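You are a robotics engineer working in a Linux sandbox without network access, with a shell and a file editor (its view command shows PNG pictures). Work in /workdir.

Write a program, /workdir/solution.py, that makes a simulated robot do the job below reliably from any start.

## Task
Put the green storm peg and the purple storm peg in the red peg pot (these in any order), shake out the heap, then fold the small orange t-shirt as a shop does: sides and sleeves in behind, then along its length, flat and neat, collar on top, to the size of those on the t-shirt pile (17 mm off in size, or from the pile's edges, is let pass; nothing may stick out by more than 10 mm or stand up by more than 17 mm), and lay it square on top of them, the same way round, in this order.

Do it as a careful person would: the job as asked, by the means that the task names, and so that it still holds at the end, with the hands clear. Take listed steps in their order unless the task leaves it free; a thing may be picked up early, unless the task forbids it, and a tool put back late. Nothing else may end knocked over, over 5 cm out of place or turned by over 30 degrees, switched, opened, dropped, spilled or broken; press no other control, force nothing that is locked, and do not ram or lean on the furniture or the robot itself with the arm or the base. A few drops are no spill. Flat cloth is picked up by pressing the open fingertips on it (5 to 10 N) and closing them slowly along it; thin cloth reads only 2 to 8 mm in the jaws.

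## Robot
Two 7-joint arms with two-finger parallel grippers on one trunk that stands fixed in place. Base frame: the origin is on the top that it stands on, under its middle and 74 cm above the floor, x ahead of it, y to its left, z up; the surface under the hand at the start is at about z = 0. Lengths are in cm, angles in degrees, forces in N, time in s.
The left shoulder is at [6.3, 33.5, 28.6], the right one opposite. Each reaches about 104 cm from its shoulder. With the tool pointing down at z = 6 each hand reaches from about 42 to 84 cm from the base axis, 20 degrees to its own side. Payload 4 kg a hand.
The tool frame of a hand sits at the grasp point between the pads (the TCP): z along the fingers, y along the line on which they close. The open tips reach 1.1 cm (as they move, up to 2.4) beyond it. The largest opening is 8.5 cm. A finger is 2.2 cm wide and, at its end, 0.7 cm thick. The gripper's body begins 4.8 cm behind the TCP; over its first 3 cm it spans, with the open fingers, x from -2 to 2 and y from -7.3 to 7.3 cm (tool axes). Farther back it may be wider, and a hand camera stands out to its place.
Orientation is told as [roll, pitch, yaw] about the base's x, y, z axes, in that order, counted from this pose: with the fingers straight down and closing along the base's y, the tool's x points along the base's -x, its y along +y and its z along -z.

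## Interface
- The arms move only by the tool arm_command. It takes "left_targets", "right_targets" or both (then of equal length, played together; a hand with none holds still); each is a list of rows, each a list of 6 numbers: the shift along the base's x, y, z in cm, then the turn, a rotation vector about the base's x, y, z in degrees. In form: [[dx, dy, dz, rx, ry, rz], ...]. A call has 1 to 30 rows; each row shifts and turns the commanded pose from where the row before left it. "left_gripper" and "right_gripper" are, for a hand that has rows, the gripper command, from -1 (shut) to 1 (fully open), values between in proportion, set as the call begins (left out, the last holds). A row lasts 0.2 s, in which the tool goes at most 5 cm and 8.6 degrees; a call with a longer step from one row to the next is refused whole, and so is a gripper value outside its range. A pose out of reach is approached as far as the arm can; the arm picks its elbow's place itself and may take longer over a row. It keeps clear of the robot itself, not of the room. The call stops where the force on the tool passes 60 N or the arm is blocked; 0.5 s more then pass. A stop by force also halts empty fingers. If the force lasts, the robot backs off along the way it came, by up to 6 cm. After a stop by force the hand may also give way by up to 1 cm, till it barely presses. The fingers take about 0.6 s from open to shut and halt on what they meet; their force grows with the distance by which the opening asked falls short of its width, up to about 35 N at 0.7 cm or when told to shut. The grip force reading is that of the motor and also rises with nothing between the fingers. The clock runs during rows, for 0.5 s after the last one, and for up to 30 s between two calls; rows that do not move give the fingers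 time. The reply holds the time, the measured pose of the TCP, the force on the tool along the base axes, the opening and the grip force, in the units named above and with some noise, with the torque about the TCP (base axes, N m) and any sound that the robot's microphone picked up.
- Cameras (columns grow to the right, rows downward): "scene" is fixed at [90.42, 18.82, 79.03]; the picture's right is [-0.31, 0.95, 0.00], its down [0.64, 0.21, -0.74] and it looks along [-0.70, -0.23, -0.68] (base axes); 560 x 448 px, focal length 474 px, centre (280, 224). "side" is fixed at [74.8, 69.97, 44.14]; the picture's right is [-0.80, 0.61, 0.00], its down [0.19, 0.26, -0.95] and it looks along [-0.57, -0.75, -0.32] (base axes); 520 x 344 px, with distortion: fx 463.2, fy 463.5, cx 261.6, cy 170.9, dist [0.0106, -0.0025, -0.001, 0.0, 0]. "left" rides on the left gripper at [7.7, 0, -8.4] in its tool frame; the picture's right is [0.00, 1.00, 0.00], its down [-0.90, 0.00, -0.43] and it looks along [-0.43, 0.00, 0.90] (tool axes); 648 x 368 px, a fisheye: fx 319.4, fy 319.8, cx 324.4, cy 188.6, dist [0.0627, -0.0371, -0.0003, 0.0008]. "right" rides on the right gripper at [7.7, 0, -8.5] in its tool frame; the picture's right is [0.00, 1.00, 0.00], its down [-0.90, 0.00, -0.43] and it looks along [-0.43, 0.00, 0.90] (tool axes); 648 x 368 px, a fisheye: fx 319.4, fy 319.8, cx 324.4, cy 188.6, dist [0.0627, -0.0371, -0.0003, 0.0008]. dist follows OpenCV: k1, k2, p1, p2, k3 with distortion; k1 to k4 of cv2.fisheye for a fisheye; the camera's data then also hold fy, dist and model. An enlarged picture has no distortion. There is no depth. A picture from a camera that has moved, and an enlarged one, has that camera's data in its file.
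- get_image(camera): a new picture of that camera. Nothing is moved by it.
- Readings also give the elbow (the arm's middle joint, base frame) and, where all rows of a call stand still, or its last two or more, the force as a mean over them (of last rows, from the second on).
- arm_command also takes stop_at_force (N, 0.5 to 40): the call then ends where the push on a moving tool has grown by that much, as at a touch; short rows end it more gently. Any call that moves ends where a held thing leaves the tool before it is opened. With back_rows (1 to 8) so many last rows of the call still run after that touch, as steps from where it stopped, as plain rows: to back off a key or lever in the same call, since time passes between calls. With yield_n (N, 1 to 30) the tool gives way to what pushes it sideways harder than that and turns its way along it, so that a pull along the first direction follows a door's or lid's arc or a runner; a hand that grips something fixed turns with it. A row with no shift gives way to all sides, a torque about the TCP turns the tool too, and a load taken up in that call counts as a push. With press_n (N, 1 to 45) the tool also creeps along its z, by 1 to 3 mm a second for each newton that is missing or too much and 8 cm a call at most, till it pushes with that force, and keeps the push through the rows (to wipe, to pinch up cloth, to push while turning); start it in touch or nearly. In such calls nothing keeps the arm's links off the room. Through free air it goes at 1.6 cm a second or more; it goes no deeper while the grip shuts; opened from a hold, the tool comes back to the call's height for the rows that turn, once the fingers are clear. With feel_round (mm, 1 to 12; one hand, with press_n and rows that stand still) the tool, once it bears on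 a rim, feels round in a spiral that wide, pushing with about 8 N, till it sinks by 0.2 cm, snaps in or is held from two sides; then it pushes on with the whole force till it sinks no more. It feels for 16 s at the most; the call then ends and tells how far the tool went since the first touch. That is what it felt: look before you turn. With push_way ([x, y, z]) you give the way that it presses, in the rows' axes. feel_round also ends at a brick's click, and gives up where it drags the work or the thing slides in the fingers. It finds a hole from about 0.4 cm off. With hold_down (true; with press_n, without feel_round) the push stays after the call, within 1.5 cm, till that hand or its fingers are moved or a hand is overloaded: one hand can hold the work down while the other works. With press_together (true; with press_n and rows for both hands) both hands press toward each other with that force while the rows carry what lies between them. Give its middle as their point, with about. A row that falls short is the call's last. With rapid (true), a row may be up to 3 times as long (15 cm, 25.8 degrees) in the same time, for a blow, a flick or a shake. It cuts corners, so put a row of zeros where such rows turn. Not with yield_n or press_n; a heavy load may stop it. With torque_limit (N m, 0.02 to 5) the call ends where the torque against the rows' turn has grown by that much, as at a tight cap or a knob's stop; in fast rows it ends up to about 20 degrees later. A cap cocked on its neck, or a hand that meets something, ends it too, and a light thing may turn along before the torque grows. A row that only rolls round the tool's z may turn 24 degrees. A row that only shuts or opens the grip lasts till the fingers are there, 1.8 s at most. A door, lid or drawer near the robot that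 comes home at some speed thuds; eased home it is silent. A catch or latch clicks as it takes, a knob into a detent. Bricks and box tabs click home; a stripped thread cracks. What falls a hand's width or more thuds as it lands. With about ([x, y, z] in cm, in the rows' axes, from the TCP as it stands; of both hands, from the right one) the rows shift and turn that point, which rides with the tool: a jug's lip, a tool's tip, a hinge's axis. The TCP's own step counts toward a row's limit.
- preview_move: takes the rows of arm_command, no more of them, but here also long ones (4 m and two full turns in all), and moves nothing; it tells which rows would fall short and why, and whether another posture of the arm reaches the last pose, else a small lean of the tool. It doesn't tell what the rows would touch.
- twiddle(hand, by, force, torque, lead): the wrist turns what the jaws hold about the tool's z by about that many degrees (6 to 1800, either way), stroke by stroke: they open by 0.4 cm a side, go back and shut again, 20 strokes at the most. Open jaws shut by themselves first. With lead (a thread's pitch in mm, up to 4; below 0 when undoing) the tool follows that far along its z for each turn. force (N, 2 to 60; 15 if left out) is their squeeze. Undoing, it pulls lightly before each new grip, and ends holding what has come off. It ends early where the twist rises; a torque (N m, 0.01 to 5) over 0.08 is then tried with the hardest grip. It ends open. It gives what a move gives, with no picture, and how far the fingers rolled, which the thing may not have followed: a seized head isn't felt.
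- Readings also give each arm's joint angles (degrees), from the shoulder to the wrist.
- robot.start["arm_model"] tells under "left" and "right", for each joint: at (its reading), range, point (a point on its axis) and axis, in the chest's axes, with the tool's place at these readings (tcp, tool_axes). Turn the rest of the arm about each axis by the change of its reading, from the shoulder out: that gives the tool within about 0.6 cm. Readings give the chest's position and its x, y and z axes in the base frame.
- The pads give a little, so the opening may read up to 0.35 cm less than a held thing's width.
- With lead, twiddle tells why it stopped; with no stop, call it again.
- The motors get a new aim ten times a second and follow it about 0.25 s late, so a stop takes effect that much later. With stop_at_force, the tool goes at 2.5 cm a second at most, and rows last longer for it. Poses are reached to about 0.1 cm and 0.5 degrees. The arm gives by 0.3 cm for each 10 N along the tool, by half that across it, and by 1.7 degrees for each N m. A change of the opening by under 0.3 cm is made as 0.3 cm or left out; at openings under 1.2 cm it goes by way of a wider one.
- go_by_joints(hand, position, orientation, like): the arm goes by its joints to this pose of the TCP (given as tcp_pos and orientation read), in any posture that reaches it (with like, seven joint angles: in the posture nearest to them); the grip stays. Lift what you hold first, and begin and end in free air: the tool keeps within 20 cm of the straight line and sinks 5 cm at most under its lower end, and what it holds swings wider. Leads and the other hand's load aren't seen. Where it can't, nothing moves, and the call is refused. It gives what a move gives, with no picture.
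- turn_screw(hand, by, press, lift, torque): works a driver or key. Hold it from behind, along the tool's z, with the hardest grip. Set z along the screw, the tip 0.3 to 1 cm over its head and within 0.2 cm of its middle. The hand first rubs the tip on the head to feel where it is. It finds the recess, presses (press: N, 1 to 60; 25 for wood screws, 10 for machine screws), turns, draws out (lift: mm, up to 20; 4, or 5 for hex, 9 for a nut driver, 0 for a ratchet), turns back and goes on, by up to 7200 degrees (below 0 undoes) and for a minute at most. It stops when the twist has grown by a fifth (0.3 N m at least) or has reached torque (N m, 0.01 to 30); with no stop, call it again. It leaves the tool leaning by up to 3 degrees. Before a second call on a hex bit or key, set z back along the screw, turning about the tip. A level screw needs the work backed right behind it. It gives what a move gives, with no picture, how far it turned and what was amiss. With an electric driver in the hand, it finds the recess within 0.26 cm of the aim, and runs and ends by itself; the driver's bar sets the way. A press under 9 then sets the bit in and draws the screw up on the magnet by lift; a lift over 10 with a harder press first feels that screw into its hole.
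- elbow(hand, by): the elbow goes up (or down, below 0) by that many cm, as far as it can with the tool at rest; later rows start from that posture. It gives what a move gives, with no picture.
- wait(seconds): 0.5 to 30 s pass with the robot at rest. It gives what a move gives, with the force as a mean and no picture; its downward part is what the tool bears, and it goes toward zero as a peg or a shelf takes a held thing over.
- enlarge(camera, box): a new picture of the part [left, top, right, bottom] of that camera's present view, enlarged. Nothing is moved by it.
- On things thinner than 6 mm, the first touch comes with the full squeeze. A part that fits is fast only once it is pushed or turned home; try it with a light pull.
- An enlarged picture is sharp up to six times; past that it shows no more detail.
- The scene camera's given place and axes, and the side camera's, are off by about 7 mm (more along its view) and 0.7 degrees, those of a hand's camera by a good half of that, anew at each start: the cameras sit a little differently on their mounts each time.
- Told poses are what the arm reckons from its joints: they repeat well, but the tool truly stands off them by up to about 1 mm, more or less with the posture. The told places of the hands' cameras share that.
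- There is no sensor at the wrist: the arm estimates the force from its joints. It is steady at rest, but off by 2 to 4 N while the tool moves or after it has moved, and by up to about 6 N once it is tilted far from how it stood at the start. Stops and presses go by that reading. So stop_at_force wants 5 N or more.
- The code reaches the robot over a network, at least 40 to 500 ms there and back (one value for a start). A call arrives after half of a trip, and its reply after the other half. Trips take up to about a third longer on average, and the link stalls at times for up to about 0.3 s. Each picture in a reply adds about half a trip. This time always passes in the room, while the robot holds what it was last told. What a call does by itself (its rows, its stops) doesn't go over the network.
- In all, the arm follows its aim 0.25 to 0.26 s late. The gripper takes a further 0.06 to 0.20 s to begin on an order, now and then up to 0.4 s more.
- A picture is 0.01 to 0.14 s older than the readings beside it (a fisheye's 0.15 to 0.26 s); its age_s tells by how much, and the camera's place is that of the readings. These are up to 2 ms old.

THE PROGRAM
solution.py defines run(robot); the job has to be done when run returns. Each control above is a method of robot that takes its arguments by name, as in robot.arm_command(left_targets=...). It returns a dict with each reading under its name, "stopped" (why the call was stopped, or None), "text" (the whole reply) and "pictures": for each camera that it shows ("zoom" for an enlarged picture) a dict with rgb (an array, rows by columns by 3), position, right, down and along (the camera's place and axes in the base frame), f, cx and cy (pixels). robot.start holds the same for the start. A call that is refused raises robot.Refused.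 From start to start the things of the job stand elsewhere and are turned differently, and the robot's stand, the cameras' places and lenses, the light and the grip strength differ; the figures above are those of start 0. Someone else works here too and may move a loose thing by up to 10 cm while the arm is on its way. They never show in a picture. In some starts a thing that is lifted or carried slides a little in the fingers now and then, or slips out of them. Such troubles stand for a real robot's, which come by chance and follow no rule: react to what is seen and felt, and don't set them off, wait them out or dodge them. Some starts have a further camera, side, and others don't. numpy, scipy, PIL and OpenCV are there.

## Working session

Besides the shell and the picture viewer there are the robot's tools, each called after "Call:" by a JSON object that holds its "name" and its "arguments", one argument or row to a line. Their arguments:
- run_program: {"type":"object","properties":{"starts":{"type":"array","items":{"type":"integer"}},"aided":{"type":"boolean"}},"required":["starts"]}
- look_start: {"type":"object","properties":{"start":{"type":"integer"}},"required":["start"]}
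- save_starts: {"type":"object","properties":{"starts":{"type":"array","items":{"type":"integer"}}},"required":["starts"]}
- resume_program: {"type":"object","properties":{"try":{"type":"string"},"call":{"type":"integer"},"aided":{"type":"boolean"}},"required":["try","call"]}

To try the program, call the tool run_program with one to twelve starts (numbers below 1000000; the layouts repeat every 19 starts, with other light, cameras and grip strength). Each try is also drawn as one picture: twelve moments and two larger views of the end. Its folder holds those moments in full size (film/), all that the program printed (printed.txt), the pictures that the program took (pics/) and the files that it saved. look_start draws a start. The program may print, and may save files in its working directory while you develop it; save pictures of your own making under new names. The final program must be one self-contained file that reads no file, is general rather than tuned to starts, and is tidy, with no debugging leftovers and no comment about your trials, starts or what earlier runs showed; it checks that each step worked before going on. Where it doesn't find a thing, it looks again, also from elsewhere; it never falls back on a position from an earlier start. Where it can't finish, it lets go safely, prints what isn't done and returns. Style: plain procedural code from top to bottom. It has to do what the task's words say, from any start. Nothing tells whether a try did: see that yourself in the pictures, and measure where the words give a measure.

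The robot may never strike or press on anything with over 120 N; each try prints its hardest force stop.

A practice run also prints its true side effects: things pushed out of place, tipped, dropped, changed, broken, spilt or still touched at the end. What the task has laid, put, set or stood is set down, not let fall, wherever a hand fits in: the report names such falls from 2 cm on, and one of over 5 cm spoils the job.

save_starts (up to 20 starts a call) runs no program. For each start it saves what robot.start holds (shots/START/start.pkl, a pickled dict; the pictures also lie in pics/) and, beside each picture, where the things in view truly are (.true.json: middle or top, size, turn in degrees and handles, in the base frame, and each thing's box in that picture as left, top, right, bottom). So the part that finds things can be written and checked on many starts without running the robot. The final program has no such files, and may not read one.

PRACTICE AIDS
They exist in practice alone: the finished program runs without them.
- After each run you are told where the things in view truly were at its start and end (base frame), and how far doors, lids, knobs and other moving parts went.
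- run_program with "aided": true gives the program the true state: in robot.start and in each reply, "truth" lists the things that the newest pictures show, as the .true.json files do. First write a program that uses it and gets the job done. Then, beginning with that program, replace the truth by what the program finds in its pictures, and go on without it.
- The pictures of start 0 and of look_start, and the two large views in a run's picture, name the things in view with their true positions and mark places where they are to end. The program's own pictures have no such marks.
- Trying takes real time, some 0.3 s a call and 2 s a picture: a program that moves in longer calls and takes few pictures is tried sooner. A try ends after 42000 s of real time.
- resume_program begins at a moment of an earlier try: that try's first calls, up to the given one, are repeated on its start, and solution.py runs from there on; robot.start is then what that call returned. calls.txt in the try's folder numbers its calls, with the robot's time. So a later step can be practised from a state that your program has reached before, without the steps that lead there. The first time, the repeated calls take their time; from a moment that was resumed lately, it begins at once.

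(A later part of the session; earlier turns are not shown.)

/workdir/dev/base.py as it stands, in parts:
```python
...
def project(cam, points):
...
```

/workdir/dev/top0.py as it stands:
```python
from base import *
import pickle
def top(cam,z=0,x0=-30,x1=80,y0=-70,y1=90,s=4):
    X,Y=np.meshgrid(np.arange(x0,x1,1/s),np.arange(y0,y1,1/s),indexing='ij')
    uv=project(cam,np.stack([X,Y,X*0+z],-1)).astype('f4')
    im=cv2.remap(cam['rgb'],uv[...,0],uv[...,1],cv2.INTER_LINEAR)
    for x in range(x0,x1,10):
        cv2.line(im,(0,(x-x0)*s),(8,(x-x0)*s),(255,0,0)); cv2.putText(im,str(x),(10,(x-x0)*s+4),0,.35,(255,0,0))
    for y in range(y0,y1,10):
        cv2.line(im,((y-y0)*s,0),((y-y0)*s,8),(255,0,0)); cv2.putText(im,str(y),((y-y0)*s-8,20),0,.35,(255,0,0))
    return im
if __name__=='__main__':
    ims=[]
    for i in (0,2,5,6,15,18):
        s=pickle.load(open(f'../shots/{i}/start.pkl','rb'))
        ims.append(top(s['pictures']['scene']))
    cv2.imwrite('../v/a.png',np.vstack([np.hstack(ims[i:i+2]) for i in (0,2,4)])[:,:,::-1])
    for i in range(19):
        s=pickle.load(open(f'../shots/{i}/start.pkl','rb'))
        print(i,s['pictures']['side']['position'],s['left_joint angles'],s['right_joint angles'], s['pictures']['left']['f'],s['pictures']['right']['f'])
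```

View /workdir/v/a.png

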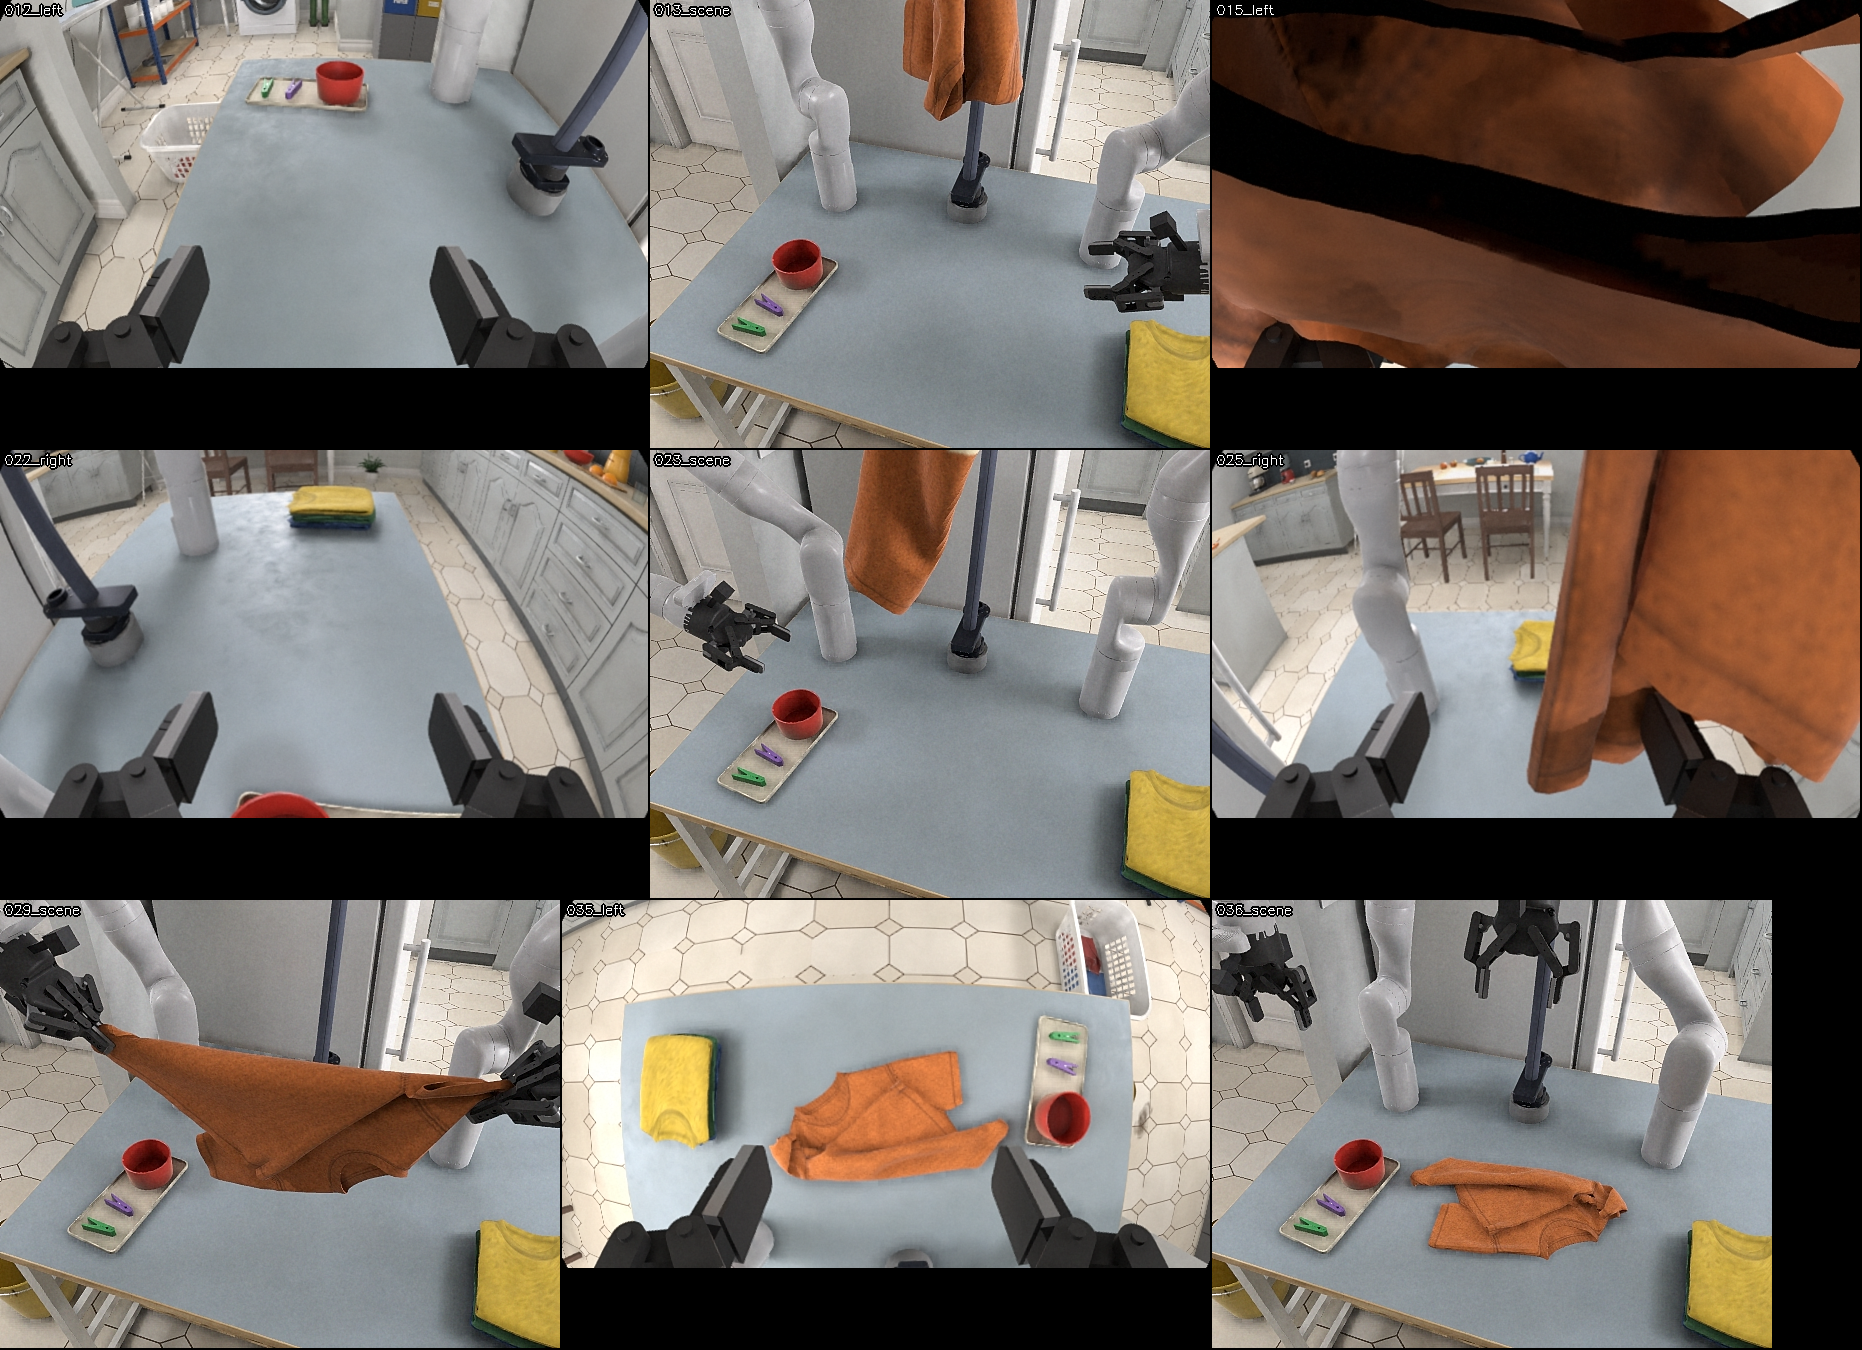

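```bash
cd /workdir; for i in 2 5 13; do echo START $i; grep -A3 -E "== (shut|up|shaken|let go|at tip|laid|press)" runs/003_start$i/printed.txt | grep -v '^--' | head -44 | sed 's/ q \[.*//; s/ F \[[^]]*\]//' | cut -c1-150 | paste - - - - | sed 's/  */ /g'; done
```

```text
START 2
== shut real 128 t 21.3 None []	 l [36.0, 30.0, 25.0, 90.5, 0.5, -70.2] w 8.53	 r [29.1, 3.3, 7.0, 250.0, 0.0, 0.1] w 0.48	 own [[30.0, -3.9, 0.2], [29.5, 1.8, 0.1], [39.4, 6.9, 0.1], [21.7, -2.8, 0.1]] neck [32.0, 12.1, 0.5] open 0.2 top 7.9
== up real 226 t 25.2 None []	 l [36.0, 28.0, 25.0, 90.0, -0.2, -69.9] w 8.53	 r [36.1, 1.9, 77.9, 270.0, -0.0, 70.0] w 0.48	 own [[42.0, 7.7, 62.5], [36.0, 7.5, 68.2], [45.9, 11.1, 59.3], [39.4, -0.1, 49.4]] neck [31.7, 7.9, 53.3] open 0.11 top 81.4
== shaken real 322 t 29.0 None []	 l [36.0, 28.0, 25.0, 90.1, -0.0, -69.9] w 8.53	 r [36.0, 2.0, 78.0, 269.9, -0.0, 70.0] w 0.48	 own [[42.1, 7.2, 62.3], [36.5, 7.5, 68.1], [45.7, 10.3, 59.0], [39.2, 0.1, 49.2]] neck [32.4, 8.2, 53.1] open 0.11 top 81.3
== at tip real 442 t 33.0 None []	 l [39.2, -0.8, 51.7, 89.5, -0.4, -75.0] w 8.53	 r [36.0, 2.0, 78.0, 270.0, -0.1, 70.0] w 0.48	 own [[42.1, 5.6, 62.3], [36.6, 6.2, 68.1], [42.5, 7.8, 57.2], [37.7, -4.4, 50.4]] neck [31.0, -0.2, 53.3] open 0.12 top 81.3
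== shut real 547 t 35.7 None []	 l [39.0, -0.9, 51.7, 89.6, -0.4, -75.0] w 0.0	 r [36.0, 2.0, 78.0, 269.9, -0.0, 70.0] w 0.48	 own [[42.2, 5.9, 62.4], [36.6, 6.8, 68.3], [42.5, 7.4, 57.4], [37.2, -4.3, 50.1]] neck [34.6, 1.9, 53.0] open 0.11 top 81.4
== let go real 620 t 37.8 None ['right hand out of reach, approached as far as the arm can: row 3 (row 3: joint 6 at its end (1 is at the shoulder); s	 l [39.0, -0.9, 51.7, 89.6, -0.4, -75.0] w 0.0	 r [36.0, -8.7, 77.9, 270.4, -0.3, 55.7] w 8.53	 own [[25.8, -12.1, 0.3], [46.8, -18.0, 1.7], [32.3, -9.3, 0.1], [34.7, 9.2, 1.1]] neck [42.7, 7.8, 0.4] open 0.36 top 6.2
== up real 634 t 41.8 None []	 l [36.0, 2.0, 78.0, 90.0, -0.0, -69.9] w 0.0	 r [35.9, -28.0, 24.9, 269.8, 0.1, 70.0] w 8.53	 own [[25.8, -12.1, 0.3], [46.8, -18.0, 1.7], [32.3, -9.3, 0.1], [34.7, 9.2, 1.1]] neck [42.7, 7.8, 0.4] open 0.36 top 6.2
== shaken real 639 t 45.6 None []	 l [36.0, 2.0, 78.0, 90.0, -0.0, -70.0] w 0.0	 r [35.9, -28.0, 25.0, 269.8, 0.2, 69.7] w 8.53	 own [[25.8, -12.1, 0.3], [46.8, -18.0, 1.7], [32.3, -9.3, 0.1], [34.7, 9.2, 1.1]] neck [42.7, 7.8, 0.4] open 0.36 top 6.2
== at tip real 667 t 48.7 None []	 l [36.0, 2.0, 78.0, 90.1, 0.1, -70.0] w 0.0	 r [31.9, -8.7, 3.9, 271.3, -0.4, 69.0] w 8.53	 own [[25.8, -10.0, 0.6], [44.9, -17.1, 0.4], [32.3, -9.1, 0.1], [34.7, 9.2, 1.1]] neck [42.7, 7.8, 0.4] open 0.33 top 6.4
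== shut real 779 t 52.8 None []	 l [36.0, 2.0, 78.0, 90.1, 0.1, -70.0] w 0.0	 r [31.9, -8.6, 4.0, 271.4, -0.5, 69.3] w 0.41	 own [[26.9, -10.1, 0.7], [44.8, -17.0, 0.4], [32.3, -9.0, 0.1], [34.7, 9.2, 1.1]] neck [42.7, 7.8, 0.4] open 0.33 top 6.3
== laid real 965 t 59.3 None ['right hand out of reach, approached as far as the arm can: row 11 (row 11: joint 4 at its end (1 is at the shoulder); s	 l [25.7, 28.9, 11.3, 90.2, 0.4, -31.9] w 0.0	 r [27.2, -20.9, 12.1, 269.9, 0.2, 32.8] w 0.41	 own [[30.4, -23.7, 2.2], [45.4, -26.7, 1.0], [44.7, -21.3, 0.1], [38.8, -15.2, 0.5]] neck [51.7, -10.7, 1.0] open 0.25 top 12.0
START 5
== shut real 91 t 19.5 None []	 l [35.9, 30.0, 25.0, 90.2, 0.1, -70.1] w 8.52	 r [34.2, -1.9, 7.0, 250.2, -0.0, 0.2] w 0.56	 own [[35.0, -8.9, 0.2], [34.4, -3.2, 0.1], [44.4, 1.8, 0.1], [26.7, -7.8, 0.1]] neck [37.0, 7.0, 0.4] open 0.2 top 7.9
== up real 190 t 23.2 None []	 l [36.1, 28.0, 25.0, 89.7, -0.5, -70.1] w 8.52	 r [36.0, 2.0, 78.0, 269.7, 0.2, 69.9] w 0.48	 own [[41.7, 7.7, 61.8], [36.0, 7.9, 68.1], [46.3, 9.6, 59.0], [38.8, -0.3, 49.4]] neck [31.8, 9.0, 53.4] open 0.12 top 81.3
== shaken real 284 t 27.0 None []	 l [36.1, 28.0, 25.0, 89.7, -0.5, -70.1] w 8.52	 r [36.0, 2.0, 77.9, 270.1, -0.1, 70.0] w 0.48	 own [[41.6, 7.0, 61.6], [36.4, 7.5, 68.0], [45.9, 8.8, 58.5], [38.3, 0.2, 49.1]] neck [32.5, 8.4, 53.1] open 0.1 top 81.1
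== laid real 423 t 32.2 None []	 l [35.9, 18.0, 25.1, 90.0, 0.3, -29.8] w 3.96	 r [36.1, -20.0, 12.9, 270.3, -0.4, 70.0] w 0.48	 own [[43.4, -9.5, 0.2], [37.0, -12.0, 3.8], [43.3, -4.0, 0.1], [38.4, 0.8, 0.1]] neck [32.9, 1.9, 0.5] open 0.19 top 16.3
== at tip real 531 t 35.1 None []	 l [43.3, -6.5, 3.0, 90.2, -0.2, -0.0] w 4.0	 r [36.1, -20.0, 12.9, 270.1, -0.3, 70.0] w 0.48	 own [[43.5, -9.7, 0.2], [37.0, -12.4, 3.6], [43.5, -4.3, 0.1], [38.4, 0.7, 0.1]] neck [32.9, 1.9, 0.5] open 0.2 top 16.3
== press real 597 t 36.5 None []	 l [43.4, -6.5, 2.6, 90.2, -0.4, -0.2] w 4.04	 r [36.1, -20.0, 12.9, 270.2, -0.4, 70.0] w 0.48	 own [[43.5, -9.8, 0.2], [36.9, -12.6, 3.4], [43.5, -4.4, 0.1], [38.3, 0.7, 0.1]] neck [32.9, 1.8, 0.6] open 0.2 top 16.3
== shut real 705 t 39.4 None []	 l [43.3, -6.7, 2.7, 89.8, -0.0, -0.4] w 0.4	 r [36.1, -20.0, 12.9, 270.2, -0.3, 70.0] w 0.48	 own [[44.9, -11.4, 0.2], [37.9, -13.3, 3.3], [44.2, -4.3, 0.1], [39.0, 0.3, 0.1]] neck [33.6, 1.0, 0.5] open 0.18 top 16.3
== let go real 776 t 41.7 None []	 l [43.3, -6.7, 2.7, 89.8, -0.0, -0.4] w 0.4	 r [35.9, -20.0, 12.9, 270.0, 0.1, 39.8] w 8.52	 own [[45.5, -11.8, 0.9], [38.2, -13.8, 2.0], [44.2, -4.3, 0.1], [39.0, 0.2, 0.1]] neck [33.6, 0.9, 0.5] open 0.23 top 8.5
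== up real 882 t 45.5 None []	 l [35.9, 2.2, 77.6, 90.2, -0.6, -69.3] w 0.4	 r [36.1, -28.1, 25.0, 270.2, 0.1, 70.0] w 8.52	 own [[38.9, 0.3, 33.6], [32.0, -2.4, 49.4], [36.4, 1.0, 74.4], [28.8, -2.5, 34.4]] neck [38.6, 3.6, 54.3] open 0.1 top 78.7
== shaken real 974 t 49.3 None []	 l [36.0, 2.0, 78.1, 89.7, 0.2, -70.4] w 0.4	 r [36.1, -28.1, 25.0, 270.2, 0.1, 70.0] w 8.52	 own [[39.4, 1.6, 33.9], [32.5, -3.0, 49.8], [36.6, 0.8, 74.9], [30.1, -3.4, 34.7]] neck [38.8, 3.0, 54.8] open 0.1 top 79.2
== laid real 1067 t 53.1 None []	 l [35.9, 24.0, 28.0, 90.4, 0.3, -69.9] w 0.4	 r [36.0, -17.9, 25.0, 269.6, 0.1, 30.2] w 3.96	 own [[39.5, 2.1, 0.1], [32.3, 11.6, 1.7], [36.5, 22.8, 24.8], [29.1, -2.2, 0.1]] neck [35.3, 19.3, 3.9] open 0.22 top 29.1
START 13
== shut real 63 t 17.9 None []	 l [36.0, 30.1, 25.0, 90.2, 0.4, -70.0] w 8.52	 r [31.8, 1.4, 7.1, 250.5, 0.1, 0.3] w 0.56	 own [[31.0, 8.5, 0.2], [31.6, 2.8, 0.1], [21.6, -2.3, 0.1], [39.3, 7.4, 0.1]] neck [29.0, -7.5, 0.5] open 0.2 top 7.9
== up real 179 t 21.5 None []	 l [36.0, 28.0, 25.0, 89.6, -0.3, -70.0] w 8.52	 r [36.0, 1.9, 78.0, 269.6, 0.2, 69.9] w 0.52	 own [[32.1, 8.0, 61.4], [37.0, 7.8, 67.0], [35.5, -2.2, 50.9], [33.0, 12.8, 51.5]] neck [40.3, 5.6, 51.9] open 0.12 top 77.9
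== shaken real 281 t 25.2 None []	 l [36.0, 28.0, 25.0, 89.7, -0.2, -70.0] w 8.52	 r [36.0, 2.0, 78.0, 270.2, -0.4, 70.2] w 0.52	 own [[32.4, 7.8, 60.9], [37.1, 7.7, 66.7], [35.6, -2.7, 51.0], [32.9, 11.6, 51.0]] neck [40.6, 4.9, 51.8] open 0.11 top 77.8
== laid real 409 t 29.5 None []	 l [35.9, 18.0, 25.0, 90.0, 0.1, -29.8] w 4.04	 r [36.0, -20.0, 11.0, 269.9, 0.3, 70.0] w 0.52	 own [[32.3, -5.8, 0.4], [37.0, -10.5, 2.4], [35.8, -5.7, 0.1], [34.9, 7.7, 0.7]] neck [40.8, 3.3, 1.3] open 0.22 top 11.2
== at tip real 520 t 32.2 None []	 l [35.8, -8.4, 3.3, 90.1, 0.2, -0.4] w 4.08	 r [36.0, -19.9, 10.9, 269.8, 0.4, 69.9] w 0.52	 own [[32.0, -6.1, 0.2], [37.3, -11.3, 0.9], [35.8, -5.8, 0.1], [35.5, 7.2, 0.7]] neck [41.0, 2.6, 1.4] open 0.22 top 10.5
== press real 602 t 33.5 None []	 l [35.8, -8.4, 3.4, 90.1, 0.3, -0.4] w 4.08	 r [36.0, -19.9, 10.9, 269.9, 0.3, 69.9] w 0.52	 own [[32.0, -6.1, 0.2], [37.3, -11.3, 0.9], [35.8, -5.8, 0.1], [35.5, 7.2, 0.7]] neck [41.0, 2.6, 1.4] open 0.22 top 10.6
== shut real 695 t 35.3 None []	 l [35.9, -8.4, 3.6, 90.1, 0.1, -0.6] w 0.52	 r [36.0, -19.9, 10.9, 269.9, 0.3, 69.9] w 0.52	 own [[32.4, -6.0, 0.2], [37.3, -11.3, 1.1], [35.7, -5.8, 0.1], [35.5, 7.2, 0.7]] neck [41.0, 2.4, 1.5] open 0.21 top 10.6
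== let go real 756 t 36.8 None []	 l [35.9, -8.4, 3.5, 90.1, 0.1, -0.5] w 0.52	 r [36.0, -20.1, 10.9, 270.0, 0.1, 40.1] w 8.52	 own [[32.4, -6.0, 0.2], [37.6, -11.6, 0.7], [35.7, -5.8, 0.1], [35.5, 7.2, 0.7]] neck [41.0, 2.4, 1.5] open 0.23 top 7.2
== up real 867 t 40.5 None []	 l [35.9, 2.2, 77.6, 89.5, -0.8, -69.2] w 0.48	 r [36.0, -28.0, 25.0, 270.2, 0.1, 69.8] w 8.52	 own [[34.7, -1.2, 69.0], [33.8, -7.1, 51.3], [34.2, -3.9, 46.8], [32.0, 3.3, 61.6]] neck [33.5, 0.3, 58.4] open 0.11 top 79.8
== shaken real 979 t 44.1 None []	 l [36.1, 2.0, 78.0, 90.4, 0.8, -70.4] w 0.48	 r [36.0, -28.0, 25.0, 270.2, 0.1, 69.8] w 8.52	 own [[35.0, -1.2, 69.5], [34.8, -7.4, 51.5], [35.7, -4.6, 47.0], [32.5, 3.1, 61.9]] neck [33.8, -0.2, 58.7] open 0.11 top 80.2
== laid real 1097 t 48.1 None []	 l [35.9, 24.0, 15.1, 89.7, -0.5, -70.1] w 0.48	 r [36.0, -17.9, 25.1, 270.2, -0.3, 30.1] w 4.04	 own [[34.6, 18.9, 6.8], [35.2, -0.3, 0.9], [35.2, -3.4, 0.8], [31.6, 23.5, 0.1]] neck [34.7, 12.7, 0.2] open 0.21 top 17.6
```

```bash
cd /workdir/dev; which gcc cc g++ clang tcc; cat > util.py <<'EOF'
import json, glob, os, pickle
from base import *
def load(f):
    c=json.load(open(f[:-4]+'.json'))
    c={k:(np.array(v) if isinstance(v,list) else v) for k,v in c.items()}
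    c['rgb']=cv2.imread(f)[:,:,::-1].copy()
    return c
EOF
python3 - <<'EOF'
from util import *
from top0 import top
c=load('/workdir/runs/003_start0/pics/035_left.png')
im=top(c,0.3,15,55,-25,35,18)
cv2.imwrite('../v/a.png',im[:,:,::-1])
# hue statistics
for i in range(19):
    s=pickle.load(open(f'../shots/{i}/start.pkl','rb'))
    T={}
    for f in glob.glob(f'../shots/{i}/pics/*.true.json'):
        for t in json.load(open(f))['things']: T[t['name']]=t
    out=[]
    for cam,name,dz in (('right','small orange t-shirt',3),('left','small orange t-shirt',3),('right','red peg pot',0),('right','green storm peg',.8),('right','purple storm peg',.8)):
        c=s['pictures'][cam]; p=np.array(T[name]['centre'])+[2 if dz==3 else 0,0,dz]
        u,v=project(c,p).astype(int)
        if 4<v<360:
            hsv=cv2.cvtColor(c['rgb'],cv2.COLOR_RGB2HSV)[v-2:v+3,u-2:u+3].reshape(-1,3)
            out.append(name.split()[-2][:3]+name[0]+str(np.median(hsv,0).astype(int).tolist()))
    c=s['pictures']['left']; u,v=project(c,[47,18,0]).astype(int)
    print(i,*out, 'table',c['rgb'][max(v,0),u])
EOF
```

```text
0 oras[11, 176, 159] oras[11, 171, 228] stog[67, 129, 145] stop[135, 98, 145] table [159 167 172]
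1 oras[11, 171, 118] oras[11, 171, 177] stog[69, 148, 102] stop[132, 113, 101] table [123 136 144]
2 oras[9, 156, 120] stog[67, 129, 155] stop[135, 103, 158] table [107 116 122]
3 stog[67, 134, 170] table [179 194 198]
4 oras[9, 171, 80] stog[64, 127, 156] table [ 92 100 106]
5 oras[11, 169, 121] oras[11, 168, 173] stog[67, 145, 121] stop[133, 111, 126] table [138 153 162]
6 oras[-9223372036854775808, -9223372036854775808, -9223372036854775808] stog[67, 126, 125] table [136 146 158]
7 oras[9, 164, 114] oras[11, 172, 211] stog[65, 106, 180] stop[137, 90, 181] table [160 169 177]
8 oras[10, 153, 130] stog[69, 146, 173] stop[131, 108, 176] table [151 168 179]
9 oras[10, 156, 143] stog[69, 140, 159] stop[132, 113, 171] table [140 154 170]
10 oras[11, 178, 185] oras[11, 179, 252] stog[64, 120, 157] table [182 183 179]
11 oras[10, 177, 91] oras[11, 177, 194] stog[61, 99, 149] stop[142, 87, 136] table [134 137 139]
12 oras[9, 175, 106] oras[10, 177, 202] stog[65, 130, 179] stop[139, 101, 183] table [160 161 165]
13 oras[11, 176, 149] oras[11, 175, 188] stog[67, 141, 140] table [139 145 150]
14 oras[10, 159, 119] stog[68, 141, 143] stop[133, 112, 153] table [146 156 173]
15 oras[10, 180, 155] oras[11, 173, 215] stog[18, 50, 130] stop[14, 47, 120] table [128 134 143]
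16 oras[10, 180, 178] oras[12, 172, 202] stog[65, 129, 155] stop[139, 102, 147] table [126 132 139]
17 oras[11, 171, 162] oras[11, 173, 168] stog[68, 139, 152] table [121 129 136]
18 oras[10, 188, 147] oras[11, 179, 177] stog[62, 118, 145] stop[145, 86, 126] table [113 120 124]which: no gcc in (/usr/local/sbin:/usr/local/bin:/usr/sbin:/usr/bin:/sbin:/bin)
which: no cc in (/usr/local/sbin:/usr/local/bin:/usr/sbin:/usr/bin:/sbin:/bin)
which: no g++ in (/usr/local/sbin:/usr/local/bin:/usr/sbin:/usr/bin:/sbin:/bin)
which: no clang in (/usr/local/sbin:/usr/local/bin:/usr/sbin:/usr/bin:/sbin:/bin)
which: no tcc in (/usr/local/sbin:/usr/local/bin:/usr/sbin:/usr/bin:/sbin:/bin)
numpy/_core/fromnumeric.py:3860: RuntimeWarning: Mean of empty slice.
  return _methods._mean(a, axis=axis, dtype=dtype,
numpy/_core/_methods.py:136: RuntimeWarning: invalid value encountered in divide
  ret = um.true_divide(
<stdin>:18: RuntimeWarning: invalid value encountered in cast
```

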